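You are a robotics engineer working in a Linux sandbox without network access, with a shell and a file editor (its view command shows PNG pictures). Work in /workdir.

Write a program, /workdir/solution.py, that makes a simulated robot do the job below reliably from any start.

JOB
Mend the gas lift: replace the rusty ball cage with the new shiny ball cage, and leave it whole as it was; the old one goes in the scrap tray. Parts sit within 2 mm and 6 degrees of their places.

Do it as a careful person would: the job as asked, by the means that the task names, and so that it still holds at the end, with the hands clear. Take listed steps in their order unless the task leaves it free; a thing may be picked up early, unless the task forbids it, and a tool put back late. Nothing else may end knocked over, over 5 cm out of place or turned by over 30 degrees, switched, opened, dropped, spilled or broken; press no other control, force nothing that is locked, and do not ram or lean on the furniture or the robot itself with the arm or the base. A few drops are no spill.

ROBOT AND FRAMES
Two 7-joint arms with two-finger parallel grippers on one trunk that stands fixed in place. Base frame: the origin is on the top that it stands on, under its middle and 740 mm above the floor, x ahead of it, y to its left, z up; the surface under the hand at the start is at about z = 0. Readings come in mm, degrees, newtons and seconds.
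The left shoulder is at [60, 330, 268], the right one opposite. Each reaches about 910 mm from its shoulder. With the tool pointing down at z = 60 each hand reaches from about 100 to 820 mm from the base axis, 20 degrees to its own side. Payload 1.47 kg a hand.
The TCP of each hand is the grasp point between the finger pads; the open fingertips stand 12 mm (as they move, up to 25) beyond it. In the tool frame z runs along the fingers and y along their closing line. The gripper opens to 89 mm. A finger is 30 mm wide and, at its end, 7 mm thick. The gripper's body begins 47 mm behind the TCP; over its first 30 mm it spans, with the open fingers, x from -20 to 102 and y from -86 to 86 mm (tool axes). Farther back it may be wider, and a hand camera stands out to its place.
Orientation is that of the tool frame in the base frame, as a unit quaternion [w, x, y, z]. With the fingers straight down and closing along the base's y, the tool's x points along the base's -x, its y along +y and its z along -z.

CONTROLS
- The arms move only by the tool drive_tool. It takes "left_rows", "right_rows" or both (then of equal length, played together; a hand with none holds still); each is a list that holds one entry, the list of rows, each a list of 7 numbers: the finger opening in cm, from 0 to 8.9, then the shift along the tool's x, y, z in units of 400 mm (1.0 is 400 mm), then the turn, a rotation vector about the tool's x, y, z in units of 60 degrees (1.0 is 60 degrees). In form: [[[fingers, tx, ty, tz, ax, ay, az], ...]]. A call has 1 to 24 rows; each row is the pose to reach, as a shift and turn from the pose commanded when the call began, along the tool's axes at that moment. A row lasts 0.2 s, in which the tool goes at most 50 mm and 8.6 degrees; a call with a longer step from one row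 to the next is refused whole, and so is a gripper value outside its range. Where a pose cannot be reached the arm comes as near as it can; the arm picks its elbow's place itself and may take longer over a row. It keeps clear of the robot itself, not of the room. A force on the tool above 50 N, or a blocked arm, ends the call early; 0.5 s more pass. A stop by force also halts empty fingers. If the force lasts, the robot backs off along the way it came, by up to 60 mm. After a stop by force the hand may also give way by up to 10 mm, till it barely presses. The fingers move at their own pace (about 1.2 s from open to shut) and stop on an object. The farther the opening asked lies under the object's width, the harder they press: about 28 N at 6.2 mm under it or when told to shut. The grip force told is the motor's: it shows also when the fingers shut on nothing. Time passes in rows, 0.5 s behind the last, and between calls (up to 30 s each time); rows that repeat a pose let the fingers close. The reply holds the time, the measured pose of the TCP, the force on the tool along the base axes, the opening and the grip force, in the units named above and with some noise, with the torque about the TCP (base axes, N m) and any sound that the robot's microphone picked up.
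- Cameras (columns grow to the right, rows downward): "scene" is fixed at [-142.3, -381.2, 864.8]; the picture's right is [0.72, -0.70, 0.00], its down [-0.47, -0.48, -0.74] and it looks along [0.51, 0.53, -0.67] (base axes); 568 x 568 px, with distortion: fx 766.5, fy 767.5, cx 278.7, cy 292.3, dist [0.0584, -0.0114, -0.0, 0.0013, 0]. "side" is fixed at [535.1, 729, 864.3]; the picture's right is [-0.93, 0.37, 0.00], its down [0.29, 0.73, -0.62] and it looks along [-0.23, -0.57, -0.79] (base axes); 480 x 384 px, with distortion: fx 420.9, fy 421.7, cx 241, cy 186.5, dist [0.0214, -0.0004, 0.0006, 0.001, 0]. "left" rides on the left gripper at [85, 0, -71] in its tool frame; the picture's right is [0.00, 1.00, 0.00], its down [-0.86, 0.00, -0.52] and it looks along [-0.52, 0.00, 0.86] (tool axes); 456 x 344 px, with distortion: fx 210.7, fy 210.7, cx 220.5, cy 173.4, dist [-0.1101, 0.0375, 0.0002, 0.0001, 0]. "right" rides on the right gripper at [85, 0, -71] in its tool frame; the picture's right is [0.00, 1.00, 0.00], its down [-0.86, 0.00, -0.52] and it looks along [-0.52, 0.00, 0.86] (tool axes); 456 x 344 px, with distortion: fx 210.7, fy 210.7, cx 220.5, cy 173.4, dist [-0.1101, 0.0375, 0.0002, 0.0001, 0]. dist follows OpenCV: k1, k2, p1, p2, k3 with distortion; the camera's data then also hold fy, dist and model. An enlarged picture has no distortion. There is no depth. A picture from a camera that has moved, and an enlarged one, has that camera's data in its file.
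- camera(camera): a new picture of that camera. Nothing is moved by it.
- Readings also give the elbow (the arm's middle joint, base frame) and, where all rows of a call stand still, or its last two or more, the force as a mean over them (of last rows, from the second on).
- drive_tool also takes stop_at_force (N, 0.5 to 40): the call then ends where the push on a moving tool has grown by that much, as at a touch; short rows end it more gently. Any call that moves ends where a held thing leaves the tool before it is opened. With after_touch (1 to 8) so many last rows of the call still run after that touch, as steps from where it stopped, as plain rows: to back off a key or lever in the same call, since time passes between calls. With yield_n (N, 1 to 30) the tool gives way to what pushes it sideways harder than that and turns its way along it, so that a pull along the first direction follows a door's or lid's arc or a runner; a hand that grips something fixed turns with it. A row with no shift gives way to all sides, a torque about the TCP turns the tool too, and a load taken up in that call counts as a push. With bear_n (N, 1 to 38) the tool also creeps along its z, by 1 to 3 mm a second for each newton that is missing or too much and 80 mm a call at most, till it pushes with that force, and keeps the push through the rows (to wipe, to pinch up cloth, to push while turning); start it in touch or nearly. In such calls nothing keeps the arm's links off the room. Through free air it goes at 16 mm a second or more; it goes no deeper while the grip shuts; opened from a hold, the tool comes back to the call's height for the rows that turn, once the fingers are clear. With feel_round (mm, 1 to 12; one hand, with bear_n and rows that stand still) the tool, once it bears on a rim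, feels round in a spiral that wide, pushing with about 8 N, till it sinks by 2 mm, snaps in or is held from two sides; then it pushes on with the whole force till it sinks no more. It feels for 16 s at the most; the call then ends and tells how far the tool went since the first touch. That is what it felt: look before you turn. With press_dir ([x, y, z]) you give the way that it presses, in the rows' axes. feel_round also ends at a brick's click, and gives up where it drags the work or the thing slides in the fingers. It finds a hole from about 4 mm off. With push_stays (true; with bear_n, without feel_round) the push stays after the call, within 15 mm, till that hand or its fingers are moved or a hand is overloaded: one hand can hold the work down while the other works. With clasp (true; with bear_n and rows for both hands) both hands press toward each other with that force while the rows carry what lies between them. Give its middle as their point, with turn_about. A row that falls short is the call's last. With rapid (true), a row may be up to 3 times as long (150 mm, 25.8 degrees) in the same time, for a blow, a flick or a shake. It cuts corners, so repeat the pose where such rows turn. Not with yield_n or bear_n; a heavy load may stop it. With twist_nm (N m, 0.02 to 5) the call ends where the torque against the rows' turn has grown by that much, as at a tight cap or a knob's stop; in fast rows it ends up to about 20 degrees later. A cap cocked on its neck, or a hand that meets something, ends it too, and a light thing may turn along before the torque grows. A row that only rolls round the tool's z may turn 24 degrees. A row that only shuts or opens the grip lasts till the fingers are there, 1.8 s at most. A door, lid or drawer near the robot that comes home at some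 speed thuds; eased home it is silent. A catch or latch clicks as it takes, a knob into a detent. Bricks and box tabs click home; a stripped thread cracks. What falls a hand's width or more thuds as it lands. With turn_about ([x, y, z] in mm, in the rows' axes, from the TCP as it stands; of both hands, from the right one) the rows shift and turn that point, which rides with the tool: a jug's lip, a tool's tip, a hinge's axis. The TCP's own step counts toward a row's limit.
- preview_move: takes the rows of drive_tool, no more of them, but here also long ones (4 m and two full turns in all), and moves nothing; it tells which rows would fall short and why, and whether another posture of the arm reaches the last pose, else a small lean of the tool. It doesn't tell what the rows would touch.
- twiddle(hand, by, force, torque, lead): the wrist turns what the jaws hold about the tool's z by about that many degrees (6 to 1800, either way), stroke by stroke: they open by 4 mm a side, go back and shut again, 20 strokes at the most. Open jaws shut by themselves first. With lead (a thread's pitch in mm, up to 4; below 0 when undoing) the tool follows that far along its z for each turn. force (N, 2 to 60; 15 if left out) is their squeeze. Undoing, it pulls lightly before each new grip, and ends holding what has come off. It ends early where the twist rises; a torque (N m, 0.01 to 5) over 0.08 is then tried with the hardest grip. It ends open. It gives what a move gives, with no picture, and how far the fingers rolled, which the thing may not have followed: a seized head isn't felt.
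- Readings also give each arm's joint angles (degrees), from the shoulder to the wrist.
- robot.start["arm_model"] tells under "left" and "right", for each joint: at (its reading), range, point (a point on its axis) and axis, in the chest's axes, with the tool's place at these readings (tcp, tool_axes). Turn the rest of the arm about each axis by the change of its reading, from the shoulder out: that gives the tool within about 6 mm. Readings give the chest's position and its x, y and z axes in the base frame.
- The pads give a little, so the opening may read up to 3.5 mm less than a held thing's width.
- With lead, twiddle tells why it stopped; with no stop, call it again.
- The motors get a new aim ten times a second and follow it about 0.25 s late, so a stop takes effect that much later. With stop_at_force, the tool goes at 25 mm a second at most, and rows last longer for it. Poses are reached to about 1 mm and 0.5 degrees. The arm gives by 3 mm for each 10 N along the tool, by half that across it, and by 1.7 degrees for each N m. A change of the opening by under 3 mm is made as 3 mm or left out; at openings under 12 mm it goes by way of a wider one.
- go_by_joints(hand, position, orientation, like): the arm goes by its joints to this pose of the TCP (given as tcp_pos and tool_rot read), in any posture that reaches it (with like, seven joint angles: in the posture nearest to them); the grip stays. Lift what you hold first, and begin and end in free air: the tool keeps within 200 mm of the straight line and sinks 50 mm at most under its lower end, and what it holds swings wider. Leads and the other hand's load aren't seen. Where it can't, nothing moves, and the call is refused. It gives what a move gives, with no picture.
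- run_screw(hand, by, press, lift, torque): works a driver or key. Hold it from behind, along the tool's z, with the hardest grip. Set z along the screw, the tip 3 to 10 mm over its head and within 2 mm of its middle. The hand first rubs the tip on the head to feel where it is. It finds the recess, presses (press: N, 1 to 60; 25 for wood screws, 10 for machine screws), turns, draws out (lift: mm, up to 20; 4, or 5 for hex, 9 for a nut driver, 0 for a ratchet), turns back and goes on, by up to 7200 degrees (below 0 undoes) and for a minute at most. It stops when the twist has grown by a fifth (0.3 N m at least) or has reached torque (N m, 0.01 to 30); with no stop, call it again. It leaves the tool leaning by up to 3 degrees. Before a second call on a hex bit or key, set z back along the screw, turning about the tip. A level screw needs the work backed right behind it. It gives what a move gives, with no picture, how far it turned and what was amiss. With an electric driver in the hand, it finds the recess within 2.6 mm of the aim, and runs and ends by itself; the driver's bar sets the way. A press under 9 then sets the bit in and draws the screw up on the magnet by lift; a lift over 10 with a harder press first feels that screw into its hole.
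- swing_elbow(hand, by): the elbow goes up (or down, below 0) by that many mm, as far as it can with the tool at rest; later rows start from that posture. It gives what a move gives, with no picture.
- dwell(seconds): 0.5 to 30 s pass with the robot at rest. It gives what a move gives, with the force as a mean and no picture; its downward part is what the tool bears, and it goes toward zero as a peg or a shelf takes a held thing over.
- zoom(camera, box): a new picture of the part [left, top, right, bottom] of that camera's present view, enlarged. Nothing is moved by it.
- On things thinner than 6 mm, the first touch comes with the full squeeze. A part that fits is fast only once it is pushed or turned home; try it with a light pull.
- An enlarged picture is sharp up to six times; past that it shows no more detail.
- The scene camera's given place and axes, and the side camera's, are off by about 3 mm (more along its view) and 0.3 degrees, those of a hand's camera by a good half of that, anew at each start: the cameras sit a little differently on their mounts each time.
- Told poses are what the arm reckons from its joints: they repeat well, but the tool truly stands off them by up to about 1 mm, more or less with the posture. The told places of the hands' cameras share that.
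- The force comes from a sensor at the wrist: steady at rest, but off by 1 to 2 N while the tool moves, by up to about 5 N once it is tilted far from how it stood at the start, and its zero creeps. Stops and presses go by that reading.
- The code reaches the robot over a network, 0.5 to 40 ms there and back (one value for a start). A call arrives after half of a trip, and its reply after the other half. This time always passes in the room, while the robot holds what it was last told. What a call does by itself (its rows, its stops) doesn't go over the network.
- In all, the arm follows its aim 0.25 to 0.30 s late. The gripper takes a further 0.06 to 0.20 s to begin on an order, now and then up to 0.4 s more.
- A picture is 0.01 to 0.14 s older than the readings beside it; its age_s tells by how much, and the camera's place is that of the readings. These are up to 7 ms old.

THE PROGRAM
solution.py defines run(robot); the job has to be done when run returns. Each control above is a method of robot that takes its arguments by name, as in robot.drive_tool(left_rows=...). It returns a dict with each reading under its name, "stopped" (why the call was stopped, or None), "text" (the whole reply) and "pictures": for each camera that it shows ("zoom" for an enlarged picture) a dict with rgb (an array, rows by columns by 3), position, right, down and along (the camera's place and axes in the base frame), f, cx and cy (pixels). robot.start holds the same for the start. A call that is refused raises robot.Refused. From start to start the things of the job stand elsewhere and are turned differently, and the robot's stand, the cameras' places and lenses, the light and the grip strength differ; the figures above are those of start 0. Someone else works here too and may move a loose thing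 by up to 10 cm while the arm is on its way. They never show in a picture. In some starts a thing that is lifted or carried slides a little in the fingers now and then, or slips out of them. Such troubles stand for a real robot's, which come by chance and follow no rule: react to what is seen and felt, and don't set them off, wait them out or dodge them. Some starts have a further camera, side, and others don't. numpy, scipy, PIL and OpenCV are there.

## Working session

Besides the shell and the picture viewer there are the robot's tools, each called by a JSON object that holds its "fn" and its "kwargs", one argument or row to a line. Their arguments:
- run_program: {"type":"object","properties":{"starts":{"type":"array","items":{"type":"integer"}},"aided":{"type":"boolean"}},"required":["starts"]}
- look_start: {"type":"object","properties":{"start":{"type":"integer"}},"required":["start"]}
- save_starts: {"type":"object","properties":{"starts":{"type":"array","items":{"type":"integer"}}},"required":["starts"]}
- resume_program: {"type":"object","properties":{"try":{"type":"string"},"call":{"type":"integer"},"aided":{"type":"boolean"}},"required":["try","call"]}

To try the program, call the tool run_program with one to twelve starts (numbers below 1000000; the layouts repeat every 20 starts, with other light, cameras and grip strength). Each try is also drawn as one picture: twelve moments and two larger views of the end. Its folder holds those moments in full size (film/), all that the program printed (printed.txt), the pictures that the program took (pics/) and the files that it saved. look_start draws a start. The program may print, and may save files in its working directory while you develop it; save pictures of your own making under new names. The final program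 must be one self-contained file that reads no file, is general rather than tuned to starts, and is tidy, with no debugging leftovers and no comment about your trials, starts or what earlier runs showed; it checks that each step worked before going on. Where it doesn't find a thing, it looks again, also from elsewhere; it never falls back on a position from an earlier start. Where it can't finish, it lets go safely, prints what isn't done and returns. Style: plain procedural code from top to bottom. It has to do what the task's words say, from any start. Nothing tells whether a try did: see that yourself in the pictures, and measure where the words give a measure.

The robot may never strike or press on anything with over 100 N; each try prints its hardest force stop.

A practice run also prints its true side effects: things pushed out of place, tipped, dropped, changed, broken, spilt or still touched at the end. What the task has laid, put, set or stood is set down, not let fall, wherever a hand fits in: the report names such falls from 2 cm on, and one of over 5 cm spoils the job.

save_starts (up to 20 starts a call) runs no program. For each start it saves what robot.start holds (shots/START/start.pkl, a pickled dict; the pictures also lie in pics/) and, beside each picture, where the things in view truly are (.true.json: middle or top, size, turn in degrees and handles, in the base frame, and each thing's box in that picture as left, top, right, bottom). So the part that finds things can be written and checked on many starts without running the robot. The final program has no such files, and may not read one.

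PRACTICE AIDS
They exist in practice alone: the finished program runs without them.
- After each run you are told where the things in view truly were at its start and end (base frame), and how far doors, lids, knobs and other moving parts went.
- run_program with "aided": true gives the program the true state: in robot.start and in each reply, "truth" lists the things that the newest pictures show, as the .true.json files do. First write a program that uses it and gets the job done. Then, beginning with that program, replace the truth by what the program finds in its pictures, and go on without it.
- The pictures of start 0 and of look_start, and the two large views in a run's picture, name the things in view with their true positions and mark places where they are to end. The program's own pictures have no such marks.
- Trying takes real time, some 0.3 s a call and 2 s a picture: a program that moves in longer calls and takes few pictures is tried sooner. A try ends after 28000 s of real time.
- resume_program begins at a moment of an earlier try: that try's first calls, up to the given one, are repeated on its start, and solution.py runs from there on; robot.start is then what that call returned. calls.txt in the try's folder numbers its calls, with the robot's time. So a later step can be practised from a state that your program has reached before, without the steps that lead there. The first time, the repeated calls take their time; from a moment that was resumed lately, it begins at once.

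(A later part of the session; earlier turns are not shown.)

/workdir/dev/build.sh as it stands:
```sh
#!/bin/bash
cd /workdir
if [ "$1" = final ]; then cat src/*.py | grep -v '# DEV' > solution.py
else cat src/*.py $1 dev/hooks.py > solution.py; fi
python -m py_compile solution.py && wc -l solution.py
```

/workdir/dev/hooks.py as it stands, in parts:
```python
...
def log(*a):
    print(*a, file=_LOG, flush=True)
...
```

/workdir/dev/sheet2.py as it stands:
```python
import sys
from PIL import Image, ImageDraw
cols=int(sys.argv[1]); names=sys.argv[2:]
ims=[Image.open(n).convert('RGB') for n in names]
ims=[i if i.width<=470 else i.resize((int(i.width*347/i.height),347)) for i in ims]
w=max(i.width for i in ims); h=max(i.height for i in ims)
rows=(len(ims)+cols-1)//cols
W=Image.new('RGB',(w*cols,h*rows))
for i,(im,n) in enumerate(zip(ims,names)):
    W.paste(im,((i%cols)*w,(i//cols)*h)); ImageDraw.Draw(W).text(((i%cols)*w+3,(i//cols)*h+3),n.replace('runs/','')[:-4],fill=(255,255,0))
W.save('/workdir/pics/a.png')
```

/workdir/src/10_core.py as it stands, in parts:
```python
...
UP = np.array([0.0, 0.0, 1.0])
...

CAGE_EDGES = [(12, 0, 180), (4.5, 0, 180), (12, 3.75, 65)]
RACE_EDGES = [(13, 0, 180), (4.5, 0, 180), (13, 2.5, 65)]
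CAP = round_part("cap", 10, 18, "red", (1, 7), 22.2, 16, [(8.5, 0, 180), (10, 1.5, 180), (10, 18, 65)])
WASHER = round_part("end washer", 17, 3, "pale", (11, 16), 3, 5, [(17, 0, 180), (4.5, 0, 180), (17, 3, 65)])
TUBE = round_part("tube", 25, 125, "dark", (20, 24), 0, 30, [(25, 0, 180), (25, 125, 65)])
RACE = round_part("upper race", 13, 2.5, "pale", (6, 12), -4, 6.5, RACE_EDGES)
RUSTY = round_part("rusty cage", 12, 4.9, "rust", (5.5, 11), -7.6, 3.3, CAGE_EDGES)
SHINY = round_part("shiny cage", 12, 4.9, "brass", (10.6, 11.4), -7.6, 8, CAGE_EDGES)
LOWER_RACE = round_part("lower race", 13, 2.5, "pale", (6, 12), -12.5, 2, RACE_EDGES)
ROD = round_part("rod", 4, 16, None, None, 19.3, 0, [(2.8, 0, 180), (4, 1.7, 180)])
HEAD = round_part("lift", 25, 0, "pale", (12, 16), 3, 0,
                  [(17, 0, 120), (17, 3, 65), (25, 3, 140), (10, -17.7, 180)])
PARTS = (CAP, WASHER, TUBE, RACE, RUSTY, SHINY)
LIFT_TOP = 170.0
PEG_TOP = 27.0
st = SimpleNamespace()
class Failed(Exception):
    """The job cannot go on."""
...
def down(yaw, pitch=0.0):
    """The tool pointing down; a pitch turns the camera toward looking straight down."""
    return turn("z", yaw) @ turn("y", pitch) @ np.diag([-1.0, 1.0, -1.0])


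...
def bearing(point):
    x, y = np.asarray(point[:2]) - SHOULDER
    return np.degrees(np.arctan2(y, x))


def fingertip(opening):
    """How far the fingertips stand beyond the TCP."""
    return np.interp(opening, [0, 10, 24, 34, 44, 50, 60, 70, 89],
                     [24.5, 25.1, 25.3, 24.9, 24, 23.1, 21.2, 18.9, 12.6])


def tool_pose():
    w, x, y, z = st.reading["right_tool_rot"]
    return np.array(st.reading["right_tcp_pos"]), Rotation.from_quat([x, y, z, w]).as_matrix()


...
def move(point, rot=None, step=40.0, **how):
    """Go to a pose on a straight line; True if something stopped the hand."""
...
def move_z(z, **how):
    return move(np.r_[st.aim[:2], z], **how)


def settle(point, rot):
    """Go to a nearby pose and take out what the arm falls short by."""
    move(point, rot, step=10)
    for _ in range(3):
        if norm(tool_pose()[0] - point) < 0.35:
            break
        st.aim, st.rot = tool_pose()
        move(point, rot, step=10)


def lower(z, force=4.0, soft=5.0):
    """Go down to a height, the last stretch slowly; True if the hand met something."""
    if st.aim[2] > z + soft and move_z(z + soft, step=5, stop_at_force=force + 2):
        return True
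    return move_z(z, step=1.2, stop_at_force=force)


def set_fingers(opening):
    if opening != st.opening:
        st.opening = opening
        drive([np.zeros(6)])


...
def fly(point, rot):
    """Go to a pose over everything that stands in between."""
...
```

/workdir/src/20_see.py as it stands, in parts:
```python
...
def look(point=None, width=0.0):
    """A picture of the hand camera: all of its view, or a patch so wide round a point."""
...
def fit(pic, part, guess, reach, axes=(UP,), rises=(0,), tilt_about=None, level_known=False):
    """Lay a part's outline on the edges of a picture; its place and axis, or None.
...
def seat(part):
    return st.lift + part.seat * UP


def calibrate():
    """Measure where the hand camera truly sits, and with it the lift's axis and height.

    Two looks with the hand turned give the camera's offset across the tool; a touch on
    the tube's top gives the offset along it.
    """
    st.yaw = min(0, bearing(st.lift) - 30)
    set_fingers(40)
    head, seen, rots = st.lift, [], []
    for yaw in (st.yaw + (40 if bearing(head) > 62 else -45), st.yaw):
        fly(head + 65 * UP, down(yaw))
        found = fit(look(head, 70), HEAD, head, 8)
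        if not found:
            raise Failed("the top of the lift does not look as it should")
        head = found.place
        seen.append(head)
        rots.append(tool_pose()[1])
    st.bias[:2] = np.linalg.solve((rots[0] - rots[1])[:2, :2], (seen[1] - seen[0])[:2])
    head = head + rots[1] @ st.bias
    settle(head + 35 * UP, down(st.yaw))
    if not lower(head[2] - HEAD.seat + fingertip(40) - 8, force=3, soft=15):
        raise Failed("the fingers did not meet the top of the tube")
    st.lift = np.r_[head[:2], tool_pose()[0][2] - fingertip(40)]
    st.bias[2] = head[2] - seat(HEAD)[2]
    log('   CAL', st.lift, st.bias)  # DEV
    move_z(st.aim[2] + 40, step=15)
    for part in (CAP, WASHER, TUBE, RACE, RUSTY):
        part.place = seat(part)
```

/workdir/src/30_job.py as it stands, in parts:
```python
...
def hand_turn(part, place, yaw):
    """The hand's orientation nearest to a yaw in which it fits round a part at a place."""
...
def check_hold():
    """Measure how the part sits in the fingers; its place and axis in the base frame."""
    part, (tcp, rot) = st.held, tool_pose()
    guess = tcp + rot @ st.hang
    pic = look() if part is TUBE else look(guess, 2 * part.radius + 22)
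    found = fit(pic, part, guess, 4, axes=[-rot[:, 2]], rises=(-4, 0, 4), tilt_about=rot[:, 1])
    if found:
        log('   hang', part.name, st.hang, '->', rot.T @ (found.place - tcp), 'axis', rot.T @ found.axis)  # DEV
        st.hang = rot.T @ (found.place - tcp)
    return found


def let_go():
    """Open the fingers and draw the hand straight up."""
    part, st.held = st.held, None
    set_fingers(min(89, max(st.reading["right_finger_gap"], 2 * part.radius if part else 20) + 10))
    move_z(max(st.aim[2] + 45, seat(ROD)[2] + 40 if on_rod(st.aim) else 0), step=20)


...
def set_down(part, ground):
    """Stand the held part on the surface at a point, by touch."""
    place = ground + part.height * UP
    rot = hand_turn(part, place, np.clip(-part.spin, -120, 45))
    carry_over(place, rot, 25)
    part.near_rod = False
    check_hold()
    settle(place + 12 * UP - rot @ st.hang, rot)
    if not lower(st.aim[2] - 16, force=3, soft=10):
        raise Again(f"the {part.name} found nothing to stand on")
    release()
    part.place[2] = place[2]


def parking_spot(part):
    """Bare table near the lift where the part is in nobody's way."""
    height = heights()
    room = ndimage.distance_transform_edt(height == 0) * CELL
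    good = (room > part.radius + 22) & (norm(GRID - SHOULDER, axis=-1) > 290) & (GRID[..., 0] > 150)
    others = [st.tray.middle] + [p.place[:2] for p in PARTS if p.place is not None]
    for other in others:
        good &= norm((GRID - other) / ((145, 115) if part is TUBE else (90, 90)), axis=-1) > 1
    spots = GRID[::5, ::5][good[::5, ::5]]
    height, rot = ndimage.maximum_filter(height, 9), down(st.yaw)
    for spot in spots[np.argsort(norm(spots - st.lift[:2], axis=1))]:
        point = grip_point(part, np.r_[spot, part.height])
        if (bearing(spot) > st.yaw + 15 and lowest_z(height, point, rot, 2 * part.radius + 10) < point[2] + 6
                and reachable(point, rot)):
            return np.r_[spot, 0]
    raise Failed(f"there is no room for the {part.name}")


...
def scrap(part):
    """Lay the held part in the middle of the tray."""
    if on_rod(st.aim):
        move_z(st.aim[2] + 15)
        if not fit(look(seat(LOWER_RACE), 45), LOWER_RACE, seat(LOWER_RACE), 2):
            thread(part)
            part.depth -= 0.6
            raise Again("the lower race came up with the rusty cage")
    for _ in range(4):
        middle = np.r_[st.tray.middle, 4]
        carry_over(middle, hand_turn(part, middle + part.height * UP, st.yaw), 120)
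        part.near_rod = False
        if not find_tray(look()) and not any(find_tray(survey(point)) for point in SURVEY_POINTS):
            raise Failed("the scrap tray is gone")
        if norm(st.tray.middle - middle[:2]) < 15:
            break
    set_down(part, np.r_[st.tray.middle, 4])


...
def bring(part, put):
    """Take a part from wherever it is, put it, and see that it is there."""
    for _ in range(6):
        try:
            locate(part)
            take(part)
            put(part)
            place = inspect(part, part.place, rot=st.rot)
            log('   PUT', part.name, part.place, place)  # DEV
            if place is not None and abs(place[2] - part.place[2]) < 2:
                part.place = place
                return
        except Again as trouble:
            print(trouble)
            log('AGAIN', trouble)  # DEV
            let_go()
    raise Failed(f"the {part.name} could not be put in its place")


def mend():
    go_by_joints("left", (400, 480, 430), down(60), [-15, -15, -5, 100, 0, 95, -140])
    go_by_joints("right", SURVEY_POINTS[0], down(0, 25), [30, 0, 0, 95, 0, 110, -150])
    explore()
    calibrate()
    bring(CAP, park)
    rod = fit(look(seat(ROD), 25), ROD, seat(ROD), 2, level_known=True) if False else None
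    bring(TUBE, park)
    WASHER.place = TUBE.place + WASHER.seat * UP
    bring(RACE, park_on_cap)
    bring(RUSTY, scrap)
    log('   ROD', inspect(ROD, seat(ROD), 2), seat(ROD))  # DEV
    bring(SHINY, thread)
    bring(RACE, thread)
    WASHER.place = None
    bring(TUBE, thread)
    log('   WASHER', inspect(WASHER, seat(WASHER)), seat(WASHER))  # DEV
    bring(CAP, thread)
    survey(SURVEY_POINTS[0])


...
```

```bash
cd /workdir; python - <<'E'
import re
def sub(f,a,b):
    s=open(f).read(); assert s.count(a)==1,(f,a,s.count(a)); open(f,'w').write(s.replace(a,b))
c='src/10_core.py'; v='src/20_see.py'; j='src/30_job.py'
sub(c,'CAGE_EDGES = [(12, 0, 180), (4.5, 0, 180), (12, 3.75, 65)]','CAGE_EDGES = [(11.8, 0, 180), (4.47, 0, 180), (11.8, 3.75, 65)]')
sub(c,'RACE_EDGES = [(13, 0, 180), (4.5, 0, 180), (13, 2.5, 65)]','RACE_EDGES = [(13.03, 0, 180), (4.47, 0, 180), (13.03, 2.6, 65)]')
sub(c,'"rusty cage", 12,','"rusty cage", 11.8,'); sub(c,'"shiny cage", 12,','"shiny cage", 11.8,')
sub(c,'LIFT_TOP = 170.0','LIFT_TOP = 169.8')
sub(c,'''    move(point, rot, step=10)
    for _ in range(3):
        if norm(tool_pose()[0] - point) < 0.35:
            break
        st.aim, st.rot = tool_pose()
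        move(point, rot, step=10)
''','''    move(point, rot, step=10)
    for _ in range(2):
        short = point - tool_pose()[0]
        short *= np.abs(short) > (0.7, 0.7, 0.35)
        if short.any():
            move(st.aim + 0.7 * short)
''')
s=open(v).read()
a=s.index('def calibrate():'); s=s[:a]+'''def measure_lift():
    """Get the lift's axis from close by, and its height by a touch on the tube's top.

    The touch also tells how far the hand camera is off along the tool.
    """
    st.yaw = min(0, bearing(st.lift) - 30)
    rot, head = down(st.yaw), st.lift
    set_fingers(40)
    fly(head + 65 * UP, rot)
    found = fit(look(head, 70), HEAD, head, 8)
    if not found:
        raise Failed("the top of the lift does not look as it should")
    head = found.place
    settle(head + 35 * UP, rot)
    if not lower(head[2] - HEAD.seat + fingertip(40) - 9, force=3, soft=16):
        raise Failed("the fingers did not meet the top of the tube")
    st.lift = np.r_[head[:2], tool_pose()[0][2] - fingertip(40)]
    st.bias[2] = head[2] - seat(HEAD)[2]
    log('   CAL', st.lift, st.bias)  # DEV
    move_z(st.aim[2] + 40, step=15)
    for part in (CAP, WASHER, TUBE, RACE, RUSTY):
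        part.place = seat(part)
'''
open(v,'w').write(s)
sub(j,'    calibrate()\n','    measure_lift()\n')
sub(j,'''    rod = fit(look(seat(ROD), 25), ROD, seat(ROD), 2, level_known=True) if False else None
''','')
sub(j,'''        st.hang = rot.T @ (found.place - tcp)
    return found
''','''        st.hang = rot.T @ (found.place - tcp)
        if not st.bias[1] and abs(st.hang[1]) < 4:
            st.bias[1], st.hang[1] = -st.hang[1], 0
            st.lift = st.lift + st.bias[1] * rot[:, 1]
    return found
''')
sub(j,'''    part, st.held = st.held, None
    set_fingers(''','''    part, st.held = st.held, None
    if part and part.place is None:
        part.place = st.aim + st.rot @ st.hang
    set_fingers(''')
sub(j,'''    if not lower(st.aim[2] - 16, force=3, soft=10):''','''    if not lower(st.aim[2] - 20, force=3, soft=13):''')
sub(j,'''    place = ground + part.height * UP
    rot = hand_turn(part, place, np''','''    place = ground + part.height * UP
    rot = hand_turn(part, place, np''')
sub(j,'''            return np.r_[spot, 0]''','''            return np.r_[spot, st.lift[2] - LIFT_TOP]''')
sub(j,'''    set_down(part, np.r_[st.tray.middle, 4])''','''    set_down(part, np.r_[st.tray.middle, st.lift[2] - LIFT_TOP + 4])''')
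sub(j,'''abs(place[2] - part.place[2]) < 2:''','''abs(place[2] - part.place[2]) < 2.5:''')
E
dev/build.sh
cat > dev/lg.sh <<'E'
#!/bin/bash
# lg.sh RUN [pattern]
grep -E "${2:-.}" /workdir/runs/$1/log.txt | sed 's/mend>//; s/bring>//; s/ J=\[[^]]*\]//; s/>drive//; s/stopped in row [0-9]* (right hand): //; s/the force on the tool changed.*/force/; s/axis=\[0. 0. 1.\] //' | cut -c1-${3:-170}
E
chmod +x dev/lg.sh
```

```text
856 solution.py
```

{"fn": "run_program", "kwargs": {
  "starts": [5,4,15],
  "aided": true
}}

```text
start 5: the program ran to its end; ended at 315 s after 264 calls; force stops 0; side effects: none; picture: runs/011_start5/film.png
truly, at the start (base frame, mm): shiny ball cage middle [305.0, -130.0, 25.0], turned -90.0 degrees; lift tube middle [375.0, 0.0, 107.0], turned -90.0 degrees; end washer middle [375.0, 0.0, 171.0], turned -90.0 degrees; retaining cap middle [375.0, 0.0, 183.0], turned -90.0 degrees; scrap tray top [481.0, -171.0, 4.0], turned -94.0 degrees; leaflet middle [556.0, 127.0, 133.0], turned -93.0 degrees; scrap tray middle [481.0, -171.0, 13.0], turned -94.0 degrees
truly, at the end (base frame, mm): shiny ball cage middle [375.0, 0.0, 160.0], turned -89.0 degrees; lift tube middle [375.0, 0.0, 107.0], turned -149.0 degrees; end washer middle [375.0, 0.0, 171.0], turned -149.0 degrees; retaining cap middle [375.0, 0.0, 183.0], turned -90.0 degrees; rusty ball cage middle [484.0, -172.0, 7.0], turned -90.0 degrees; scrap tray top [481.0, -171.0, 4.0], turned -94.0 degrees; scrap tray middle [481.0, -171.0, 13.0], turned -94.0 degrees; leaflet middle [556.0, 127.0, 133.0], turned -93.0 degrees
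the lower race came up with the rusty cage
Done. True

start 4: the program ran to its end; ended at 290 s after 237 calls; force stops 0; side effects: none; picture: runs/011_start4/film.png
truly, at the start (base frame, mm): shiny ball cage middle [305.0, -180.0, 25.0], turned -90.0 degrees; lift tube middle [375.0, -50.0, 107.0], turned -90.0 degrees; end washer middle [375.0, -50.0, 171.0], turned -90.0 degrees; retaining cap middle [375.0, -50.0, 183.0], turned -90.0 degrees; scrap tray top [265.0, -317.0, 4.0], turned -75.0 degrees; leaflet middle [568.0, 60.0, 133.0], turned -87.0 degrees; scrap tray middle [265.0, -317.0, 13.0], turned -75.0 degrees; sticky notes middle [665.0, -500.0, 5.0], turned -98.0 degrees
truly, at the end (base frame, mm): shiny ball cage middle [375.0, -50.0, 160.0], turned -88.0 degrees; lift tube middle [375.0, -50.0, 107.0], turned -87.0 degrees; end washer middle [240.0, -14.0, 2.0], turned -167.0 degrees; retaining cap middle [375.0, -50.0, 183.0], turned -105.0 degrees; rusty ball cage middle [269.0, -322.0, 7.0], turned -104.0 degrees; scrap tray top [265.0, -317.0, 4.0], turned -75.0 degrees; leaflet middle [568.0, 60.0, 133.0], turned -87.0 degrees; scrap tray middle [265.0, -317.0, 13.0], turned -75.0 degrees
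Done. True

start 15: the program ran to its end; ended at 13 s after 12 calls; force stops 0; side effects: none; picture: runs/011_start15/film.png
truly, at the start (base frame, mm): shiny ball cage middle [105.0, 70.0, 25.0], turned -90.0 degrees; lift tube middle [175.0, 200.0, 107.0], turned -90.0 degrees; end washer middle [175.0, 200.0, 171.0], turned -90.0 degrees; retaining cap middle [175.0, 200.0, 183.0], turned -90.0 degrees; scrap tray top [137.0, -79.0, 4.0], turned -80.0 degrees; leaflet middle [435.0, 214.0, 133.0], turned -83.0 degrees
truly, at the end (base frame, mm): shiny ball cage middle [105.0, 70.0, 25.0], turned -90.0 degrees; lift tube middle [175.0, 200.0, 107.0], turned -90.0 degrees; end washer middle [175.0, 200.0, 171.0], turned -90.0 degrees; retaining cap middle [175.0, 200.0, 183.0], turned -90.0 degrees; scrap tray top [137.0, -79.0, 4.0], turned -80.0 degrees; sticky notes middle [465.0, -250.0, 5.0], turned -98.0 degrees; leaflet middle [435.0, 214.0, 133.0], turned -83.0 degrees
Not done: the hand does not get to its place
```

```bash
cd /workdir; dev/lg.sh 011_start5 "FIT|hang|PUT|AGAIN|STOP|CAL|ROD|WASHER|heard" | tail -n +4; echo; dev/lg.sh 011_start15 | tail -5
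```

```text
#16 [19.6] measure_lift>lower>move_z r p=[371.4, 0.7, 193.4] ypr=[ 0.3  0.1 -0.1] F=[-0.4, 0.2, 0.8] g=40.0/0.1 STOP force
   CAL [371.88  -0.24 169.04] [0.   0.   0.79]
   FIT p006 cap guess=[371.88  -0.24 191.24] got=[371.82  -0.15 191.09] sharp=0.96 col=1.00
#27 [33.0] take>move_z r p=[371.9, -1.1, 225.3] ypr=[-0.2  0.   0. ] F=[-0.3, 0.4, 0.0] g=20.0/27.7 >> heard: pop
   FIT p007 cap guess=[290.42  69.73  42.14] got=[290.75  69.83  41.65] axis=[-0.  0.  1.] sharp=0.98 col=0.93
   hang cap [-0.12  0.33  9.66] -> [-0.45  0.43 10.15] axis [ 0.  0. -1.]
#37 [43.2] park>set_down>lower>move_z r p=[289.7, 70.4, 26.7] ypr=[-0.2 -0.1  0. ] F=[0.0, 0.2, 0.4] g=20.0/27.6 STOP force
   FIT p008 cap guess=[290.17  70.4   17.24] got=[290.05  70.12  17.08] sharp=0.97 col=1.00
   PUT cap [290.17  70.4   17.24] [290.05  70.12  17.08]
   FIT p009 tube guess=[371.88  -0.24 169.04] got=[371.89  -0.67 168.79] sharp=0.65 col=1.00
   FIT p010 tube guess=[209.26 -30.49 149.24] got=[207.8  -30.45 148.59] sharp=0.91 col=0.89
   hang tube [ 0.21 -0.04 -7.04] -> [ 0.24 -1.5  -6.39] axis [ 0. -0. -1.]
#64 [78.6] park>set_down>lower>move_z r p=[211.1, -30.6, 117.6] ypr=[-90.5   0.    0. ] F=[-0.6, -0.5, -1.9] g=50.0/28.0 STOP force
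   FIT p011 tube guess=[209.6  -30.35 124.24] got=[209.72 -30.37 124.08] sharp=0.75 col=1.00
   PUT tube [209.6  -30.35 124.24] [209.72 -30.37 124.08]
   FIT p012 upper race guess=[371.88  -0.24 165.04] got=[371.63  -0.86 165.07] sharp=0.76 col=0.73
   FIT p013 cap guess=[290.05  70.12  17.08] got=[289.68  69.56  16.72] sharp=0.97 col=1.00
   FIT p014 upper race guess=[290.07  70.14  43.74] got=[290.38  70.73  43.88] axis=[-0. -0.  1.] sharp=0.94 col=0.97
   hang upper race [-0.51 -0.56 19.16] -> [-0.82  0.03 19.01] axis [ 0.01 -0.   -1.  ]
#95 [112.4] park_on_cap>set_down>lower>move_z r p=[289.4, 69.8, 38.4] ypr=[0.1 0.1 0. ] F=[-0.5, -0.2, 0.8] g=26.0/27.8 STOP force
   FIT p015 upper race guess=[290.18  69.83  19.22] got=[289.72  69.78  19.41] sharp=0.99 col=1.00
   PUT upper race [290.18  69.83  19.22] [289.72  69.78  19.41]
   FIT p016 rusty cage guess=[371.88  -0.24 161.44] got=[371.62  -0.99 161.92] sharp=0.82 col=0.83
   FIT p017 lower race guess=[371.88  -0.66 156.54] got=[372.65  -0.66 151.61] sharp=0.28 col=0.15
   FIT p018 rusty cage guess=[371.25  -1.   198.85] got=[371.37  -0.7  198.95] axis=[-0. -0.  1.] sharp=0.87 col=1.00
   hang rusty cage [-1.01 -0.19 21.96] -> [-1.13  0.11 21.85] axis [ 0. -0. -1.]
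AGAIN the lower race came up with the rusty cage
   FIT p019 rusty cage guess=[371.88  -0.66 161.44] got=[371.44  -0.89 162.06] sharp=0.79 col=0.83
   FIT p020 lower race guess=[371.88  -0.66 156.54] got=[371.62  -1.   156.32] sharp=0.77 col=0.74
   FIT p022 rusty cage guess=[ 481.74 -171.39   32.24] got=[ 482.31 -170.86   32.05] axis=[ 0. -0.  1.] sharp=0.91 col=1.00
   hang rusty cage [-0.34 -0.18 22.26] -> [-0.91  0.35 22.45] axis [-0. -0. -1.]
#145 [168.3] scrap>set_down>lower>move_z r p=[480.6, -171.8, 30.5] ypr=[ 0.1 -0.   0.2] F=[-0.5, 0.0, 0.5] g=23.6/28.1 STOP force
   FIT p023 rusty cage guess=[ 481.51 -171.36    8.14] got=[ 481.15 -171.82    8.08] sharp=0.99 col=1.00
   PUT rusty cage [ 481.51 -171.36    8.14] [ 481.15 -171.82    8.08]
   FIT p024 rod guess=[371.88  -0.66 188.34] got=[370.57  -0.52 190.01] sharp=0.80 col=1.00
   ROD [370.57  -0.52 190.01] [371.88  -0.66 188.34]
   FIT p025 shiny cage guess=[ 300.73 -131.64   27.  ] got=[ 301.98 -130.62   26.18] sharp=0.88 col=0.99
   FIT p026 shiny cage guess=[371.28  -0.55 198.68] got=[371.76  -0.71 198.46] axis=[-0.01  0.    1.  ] sharp=0.94 col=0.96
   hang shiny cage [-0.14  0.42 17.42] -> [-0.62  0.25 17.64] axis [ 0.01 -0.   -1.  ]
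#173 [202.3] thread>lower>move_z r p=[371.5, -0.5, 182.6] ypr=[ 0.1 -0.1 -0.2] F=[-0.8, 0.0, 0.9] g=23.6/28.1 STOP force
   FIT p027 shiny cage guess=[371.88  -0.66 161.44] got=[371.84  -1.08 161.9 ] sharp=0.79 col=0.86
   PUT shiny cage [371.88  -0.66 161.44] [371.84  -1.08 161.9 ]
   FIT p028 upper race guess=[289.72  69.78  19.41] got=[289.66  69.7   19.32] sharp=0.99 col=1.00
   FIT p029 upper race guess=[371.46  -0.64 196.22] got=[372.14  -0.75 196.  ] axis=[-0. -0.  1.] sharp=0.84 col=0.98
   hang upper race [-0.06  0.16 17.88] -> [-0.74  0.05 18.1 ] axis [ 0. -0. -1.]
   FIT p030 upper race guess=[371.88  -0.66 165.04] got=[371.29  -0.84 164.91] sharp=0.77 col=0.73
   PUT upper race [371.88  -0.66 165.04] [371.29  -0.84 164.91]
   FIT p031 tube guess=[209.72 -30.37 124.08] got=[208.78 -33.   123.89] sharp=0.70 col=1.00
   FIT p032 tube guess=[371.76  -1.24 318.78] got=[372.3   -0.86 318.81] axis=[0.01 0.   1.  ] sharp=0.81 col=0.88
   hang tube [-0.28  0.   -6.69] -> [-0.94  0.04 -6.71] axis [-0.  0. -1.]
   FIT p033 tube guess=[371.88  -0.66 169.04] got=[371.88  -1.74 169.11] sharp=0.66 col=1.00
   PUT tube [371.88  -0.66 169.04] [371.88  -1.74 169.11]
   FIT p034 end washer guess=[371.88  -0.66 172.04] got=[371.36  -0.94 172.17] sharp=0.85 col=0.92
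   WASHER [371.36  -0.94 172.17] [371.88  -0.66 172.04]
   FIT p035 cap guess=[290.05  70.12  17.08] got=[290.25  70.32  17.01] sharp=0.99 col=1.00
   FIT p036 cap guess=[371.98  -1.18 212.11] got=[372.26  -0.62 212.05] axis=[-0.01 -0.    1.  ] sharp=0.96 col=1.00
   hang cap [-0.66 -0.2   9.29] -> [-0.94  0.35  9.35] axis [ 0.01 -0.   -1.  ]
#254 [303.7] thread>lower>move_z r p=[371.5, -0.9, 201.1] ypr=[ 0.6 -0.1  0.1] F=[-0.7, 0.0, 1.7] g=20.0/27.9 STOP force
#257 [307.7] thread>push_home>move_z r p=[371.3, -0.3, 199.7] ypr=[ 0.6 -0.2  0.2] F=[-4.2, -2.4, 10.2] g=20.0/27.5 >> heard: snap
   FIT p037 cap guess=[371.88  -0.66 191.24] got=[371.7   -0.67 191.01] sharp=0.95 col=1.00
   PUT cap [371.88  -0.66 191.24] [371.7   -0.67 191.01]

   FIT p006 shiny cage guess=[119.01  69.12  27.  ] got=[112.14  71.25  27.  ] sharp=0.51 col=0.00
#11   pic p007 explore>find_new_cage
   FIT p007 shiny cage guess=[196.89 478.03  27.  ] got=[195.46 490.5   27.  ] sharp=0.55 col=0.00
#12 [12.6] explore>survey>fly r p=[458.0, -261.0, 372.6] ypr=[-18.5  25.2  -0. ] F=[0.1, -0.1, -0.5] g=88.8/0.1 STOP the arm was blocked (hand on something outside); the 
FAILED the hand does not get to its place
```

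```bash
cd /workdir; dev/lg.sh 011_start4 "FIT.*(tube|washer)|hang tube|PUT|AGAIN|CAL|ROD|WASHER|heard"; n=$(grep -n "hang tube" runs/011_start4/log.txt | tail -1 | cut -d: -f1); dev/lg.sh 011_start4 | sed -n "$n,+24p"
```

```text
   CAL [378.25 -51.24 169.14] [0.  0.  0.7]
#27 [38.9] take>move_z r p=[378.3, -51.8, 225.6] ypr=[ 0.3 -0.1  0.2] F=[0.4, 0.2, -0.1] g=20.0/27.0 >> heard: pop
   PUT cap [299.68  20.56  17.34] [299.65  20.26  16.76]
   FIT p009 tube guess=[378.25 -51.24 169.14] got=[378.65 -51.07 169.09] sharp=0.70 col=1.00
   FIT p010 tube guess=[219.99 -80.3  149.54] got=[220.79 -79.72 148.81] sharp=0.90 col=0.69
   hang tube [ 0.56 -0.78 -6.74] -> [-0.07 -0.01 -6.01] axis [ 0. -0. -1.]
   FIT p011 tube guess=[220.39 -80.32 124.34] got=[220.29 -81.16 124.18] sharp=0.70 col=0.74
   PUT tube [220.39 -80.32 124.34] [220.29 -81.16 124.18]
   PUT upper race [299.64  20.04  19.03] [299.04  20.01  19.61]
   PUT rusty cage [ 272.88 -323.07    8.24] [ 272.37 -323.42    8.51]
   ROD [378.28 -50.97 188.59] [378.25 -50.91 188.44]
   PUT shiny cage [378.25 -50.91 161.54] [378.57 -50.71 161.6 ]
   PUT upper race [378.25 -50.91 165.14] [378.68 -50.98 165.03]
   FIT p028 tube guess=[220.29 -81.16 124.18] got=[220.97 -80.91 123.79] sharp=0.75 col=0.73
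   FIT p029 tube guess=[377.79 -51.31 319.19] got=[378.4  -51.27 318.63] axis=[ 0.01 -0.    1.  ] sharp=0.77 col=0.67
   hang tube [ 0.31 -0.73 -7.29] -> [-0.29 -0.85 -6.73] axis [-0.01  0.   -1.  ]
   FIT p030 tube guess=[378.25 -50.91 169.14] got=[378.3  -50.67 168.71] sharp=0.53 col=0.57
   PUT tube [378.25 -50.91 169.14] [378.3  -50.67 168.71]
   FIT p031 end washer guess=[378.25 -50.91 172.14] got=[373.5  -55.43 183.7 ] sharp=0.18 col=0.41
   WASHER None [378.25 -50.91 172.14]
#226 [277.1] thread>settle r p=[378.4, -50.9, 217.0] ypr=[0. 0. 0.] F=[0.7, 0.2, 0.3] g=19.6/27.0 >> heard: thud
#230 [283.4] thread>push_home>move_z r p=[379.1, -50.5, 199.5] ypr=[-0.  -0.1  0.1] F=[-2.6, -2.0, 11.2] g=19.6/26.7 >> heard: snap
   PUT cap [378.25 -50.91 191.34] [378.67 -51.22 191.01]
   hang tube [ 0.31 -0.73 -7.29] -> [-0.29 -0.85 -6.73] axis [-0.01  0.   -1.  ]
#200 [241.4] thread>settle r p=[377.3, -49.5, 308.6] ypr=[14.7 -0.   0.2] F=[1.0, 0.2, -2.6] g=48.8/25.5
#201 [246.7] thread>lower>move_z r p=[378.0, -50.2, 192.0] ypr=[14.8 -0.   0.2] F=[1.1, 0.2, -2.5] g=48.8/25.2
#202 [248.5] thread>lower>move_z r p=[378.6, -49.8, 168.8] ypr=[14.8 -0.2  0.1] F=[3.7, 2.6, -2.1] g=48.8/25.8
#203 [250.7] thread>lower>move_z r p=[378.5, -49.6, 161.6] ypr=[14.7 -0.4  0.1] F=[4.1, 1.1, -0.8] g=48.8/25.6
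#204 [252.0] thread>release>let_go>set_fingers r p=[378.3, -49.9, 160.1] ypr=[14.7 -0.4  0.1] F=[0.8, 0.4, 0.4] g=59.6/0.0
#205 [253.6] thread>release>let_go>move_z r p=[377.1, -50.4, 228.3] ypr=[14.6 -0.4  0.1] F=[1.2, 0.0, 0.1] g=59.6/0.1
#206 [254.5] inspect>fly r p=[378.2, -51.0, 228.4] ypr=[14.6 -0.2  0.1] F=[1.1, 0.2, 0.1] g=59.6/0.0
#207   pic p030 inspect
   FIT p030 tube guess=[378.25 -50.91 169.14] got=[378.3  -50.67 168.71] sharp=0.53 col=0.57
   PUT tube [378.25 -50.91 169.14] [378.3  -50.67 168.71]
#208 [256.0] inspect>fly r p=[378.3, -50.8, 231.9] ypr=[ 0.1 -0.5  0.1] F=[0.9, 0.1, 0.0] g=59.6/0.1
#209   pic p031 inspect
   FIT p031 end washer guess=[378.25 -50.91 172.14] got=[373.5  -55.43 183.7 ] sharp=0.18 col=0.41
   WASHER None [378.25 -50.91 172.14]
   turn cap 0 0
#211 [258.0] locate>inspect>fly r p=[299.4, 20.4, 220.8] ypr=[ 0.1 -0.2  0.3] F=[1.0, -0.2, 0.3] g=59.6/0.1
#212 [259.7] locate>inspect>fly r p=[300.1, 20.8, 76.3] ypr=[ 0.1 -0.1  0.3] F=[1.2, 0.3, 0.2] g=59.6/0.0
#213   pic p032 locate>inspect
   FIT p032 cap guess=[299.65  20.26  16.76] got=[299.8   20.73  16.56] sharp=0.98 col=1.00
#214 [261.4] take>set_fingers r p=[300.1, 20.6, 76.3] ypr=[ 0.1 -0.1  0.3] F=[1.2, 0.2, 0.2] g=29.6/0.1
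#215 [262.8] take>settle r p=[300.3, 21.1, 47.3] ypr=[ 0.1 -0.1  0.3] F=[0.8, -0.2, 1.0] g=29.6/0.0
#216 [263.7] take>settle r p=[300.3, 21.1, 47.5] ypr=[ 0.1 -0.1  0.3] F=[0.8, -0.3, 0.7] g=29.6/0.2
#217 [265.3] take>lower>move_z r p=[300.2, 21.4, 30.4] ypr=[ 0.1 -0.1  0.3] F=[1.2, -0.3, 0.5] g=29.6/0.0
#218 [267.1] take>lower>move_z r p=[299.8, 21.1, 25.4] ypr=[ 0.1 -0.1  0.3] F=[1.0, 0.3, 0.6] g=29.6/0.1
```

```bash
cd /workdir; python dev/sheet2.py 4 runs/011_start5/f01{6,7,8}.png runs/011_start5/f020.png runs/011_start4/{f009,p010,f011,p029,f030}.png runs/011_start15/{p001,f002,f003}.png; dev/lg.sh 011_start15 | head -20;  n=$(grep -n "FIT p009" runs/011_start4/log.txt | tail -1 | cut -d: -f1); dev/lg.sh 011_start4 | sed -n "$n,+18p";  n=$(grep -n "FIT p016" runs/011_start5/log.txt | tail -1 | cut -d: -f1); dev/lg.sh 011_start5 | sed -n "$n,+12p"
```

```text
#1 [2.2] go_by_joints l p=[400.0, 479.8, 430.0] ypr=[60.   0.1  0.2] F=[-0.3, -0.2, -0.2] g=88.8/0.0
#2 [3.4] go_by_joints r p=[379.8, -130.1, 369.7] ypr=[-0.  25.   0.3] F=[-0.1, -0.1, -0.3] g=88.8/0.0
#3 [4.3] explore>survey>fly r p=[379.8, -129.8, 370.0] ypr=[ 0.2 25.2 -0.3] F=[0.2, 0.3, -0.3] g=88.8/0.2
#4   pic p001 explore>survey
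   balance [151. 159. 131.] [0.97 1.   1.04]
   lift score 0.1329895
#5   pic p002 explore>find_lift
   FIT p002 lift guess=[182.  182.  172.8] got=[182.81 182.18 172.8 ] sharp=0.25 col=0.40
   block score 0.98185945
#6   pic p003 explore>find_new_cage
   FIT p003 shiny cage guess=[117.85  56.97  27.  ] got=[110.42  67.22  27.  ] sharp=0.50 col=0.01
   tray [144. -78.] [130. 114.] 11
#7 [7.8] explore>survey>fly r p=[349.5, 109.7, 369.1] ypr=[ 0.1 25.2 -0.4] F=[-0.1, -0.1, -0.1] g=88.8/0.1
#8   pic p004 explore>survey
   lift score 0.25562596
#9   pic p005 explore>find_lift
   FIT p005 lift guess=[178.  196.  172.8] got=[173.82 201.39 172.8 ] sharp=0.96 col=0.68
   block score 0.7324263
#10   pic p006 explore>find_new_cage
   FIT p006 shiny cage guess=[119.01  69.12  27.  ] got=[112.14  71.25  27.  ] sharp=0.51 col=0.00
   FIT p009 tube guess=[378.25 -51.24 169.14] got=[378.65 -51.07 169.09] sharp=0.70 col=1.00
#44 [56.8] take>set_fingers r p=[378.8, -51.0, 229.0] ypr=[-0.1  0.   0. ] F=[0.0, 0.4, -0.1] g=59.6/0.0
#45 [58.4] take>settle r p=[379.2, -50.7, 198.4] ypr=[-0.1  0.   0. ] F=[0.3, 0.4, -0.2] g=59.6/0.0
#46 [60.5] take>lower>move_z r p=[379.4, -50.5, 167.2] ypr=[0. 0. 0.] F=[0.1, 0.3, -0.4] g=59.6/0.0
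#47 [62.3] take>lower>move_z r p=[379.2, -50.8, 162.5] ypr=[0. 0. 0.] F=[0.8, 0.5, -0.2] g=59.6/0.2
#48 [63.3] take>settle r p=[379.3, -50.8, 162.7] ypr=[0. 0. 0.] F=[0.5, 0.7, -0.4] g=59.6/0.1
#49 [64.2] take>settle r p=[379.1, -50.9, 161.6] ypr=[0. 0. 0.] F=[0.3, 0.3, -0.4] g=59.6/0.1
#50 [65.2] take>settle r p=[379.2, -50.5, 162.4] ypr=[0. 0. 0.] F=[0.5, 0.3, -0.3] g=59.6/0.1
#51 [67.1] take>set_fingers r p=[379.2, -50.3, 162.4] ypr=[-0.1  0.1 -0.1] F=[0.6, 0.5, -0.4] g=50.0/26.3
#52 [69.2] take>move_z r p=[378.6, -51.0, 192.2] ypr=[-0.1  0.1 -0.1] F=[0.2, 0.9, -3.5] g=50.0/26.9
#53 [71.8] take>move_z r p=[378.9, -50.1, 317.0] ypr=[-0.2  0.1 -0.2] F=[0.3, 0.5, -3.6] g=50.0/26.5
   turn tube -15.11447692961329 0.8186773889735406
#56 [73.0] park>set_down>carry_over>fly>move_z r p=[378.9, -50.3, 318.0] ypr=[-0.2  0.1 -0.2] F=[0.3, 0.6, -3.5] g=50.0/26.6
#57 [75.1] park>set_down>carry_over>fly r p=[220.9, -78.9, 318.3] ypr=[-15.1   0.2  -0.3] F=[0.4, 0.3, -3.3] g=50.0/26.4
#58 [77.0] park>set_down>carry_over>fly r p=[220.7, -79.7, 142.8] ypr=[-14.8   0.2  -0.1] F=[0.2, 0.3, -3.3] g=50.0/26.5
#59   pic p010 park>set_down>check_hold
   FIT p010 tube guess=[219.99 -80.3  149.54] got=[220.79 -79.72 148.81] sharp=0.90 col=0.69
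   hang tube [ 0.56 -0.78 -6.74] -> [-0.07 -0.01 -6.01] axis [ 0. -0. -1.]
#60 [78.5] park>set_down>settle r p=[220.3, -80.4, 130.4] ypr=[-14.8   0.2  -0.1] F=[0.4, 0.4, -3.4] g=50.0/26.5
   FIT p016 rusty cage guess=[371.88  -0.24 161.44] got=[371.62  -0.99 161.92] sharp=0.82 col=0.83
#103 [121.0] take>set_fingers r p=[371.0, -0.3, 225.0] ypr=[0.1 0.2 0. ] F=[-0.5, 0.1, 0.1] g=32.8/0.0
#104 [122.5] take>settle r p=[370.9, -1.2, 192.3] ypr=[0.1 0.2 0. ] F=[-0.5, -0.2, 0.3] g=32.8/0.0
#105 [123.5] take>settle r p=[371.0, -1.2, 192.5] ypr=[0.1 0.2 0. ] F=[-0.5, -0.1, 0.2] g=32.8/0.0
#106 [124.5] take>lower>move_z r p=[372.0, -1.4, 188.3] ypr=[0.1 0.2 0. ] F=[-0.3, 0.2, 0.4] g=32.8/0.1
#107 [126.2] take>lower>move_z r p=[371.6, -0.8, 183.4] ypr=[0.1 0.2 0. ] F=[-0.3, 0.2, 0.6] g=32.8/0.0
#108 [127.2] take>settle r p=[371.6, -0.8, 183.5] ypr=[0.1 0.2 0. ] F=[-0.1, 0.2, 0.6] g=32.8/0.1
#109 [128.3] take>set_fingers r p=[370.7, -0.8, 183.4] ypr=[0.1 0.2 0. ] F=[-0.4, 0.0, 0.7] g=23.6/28.0
#110 [130.5] take>move_z r p=[370.9, -0.9, 213.1] ypr=[0.1 0.2 0. ] F=[-0.2, 0.5, 0.0] g=23.6/28.0
#111 [131.4] take>move_z r p=[371.0, -1.4, 225.0] ypr=[ 0.1 -0.   0.2] F=[-0.5, -0.3, 0.0] g=23.6/28.1
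#112 [132.4] scrap>move_z r p=[370.7, -1.5, 240.7] ypr=[ 0.1 -0.1  0.2] F=[-0.4, 0.0, 0.0] g=23.6/27.9
#113   pic p017 scrap
   FIT p017 lower race guess=[371.88  -0.66 156.54] got=[372.65  -0.66 151.61] sharp=0.28 col=0.15
```

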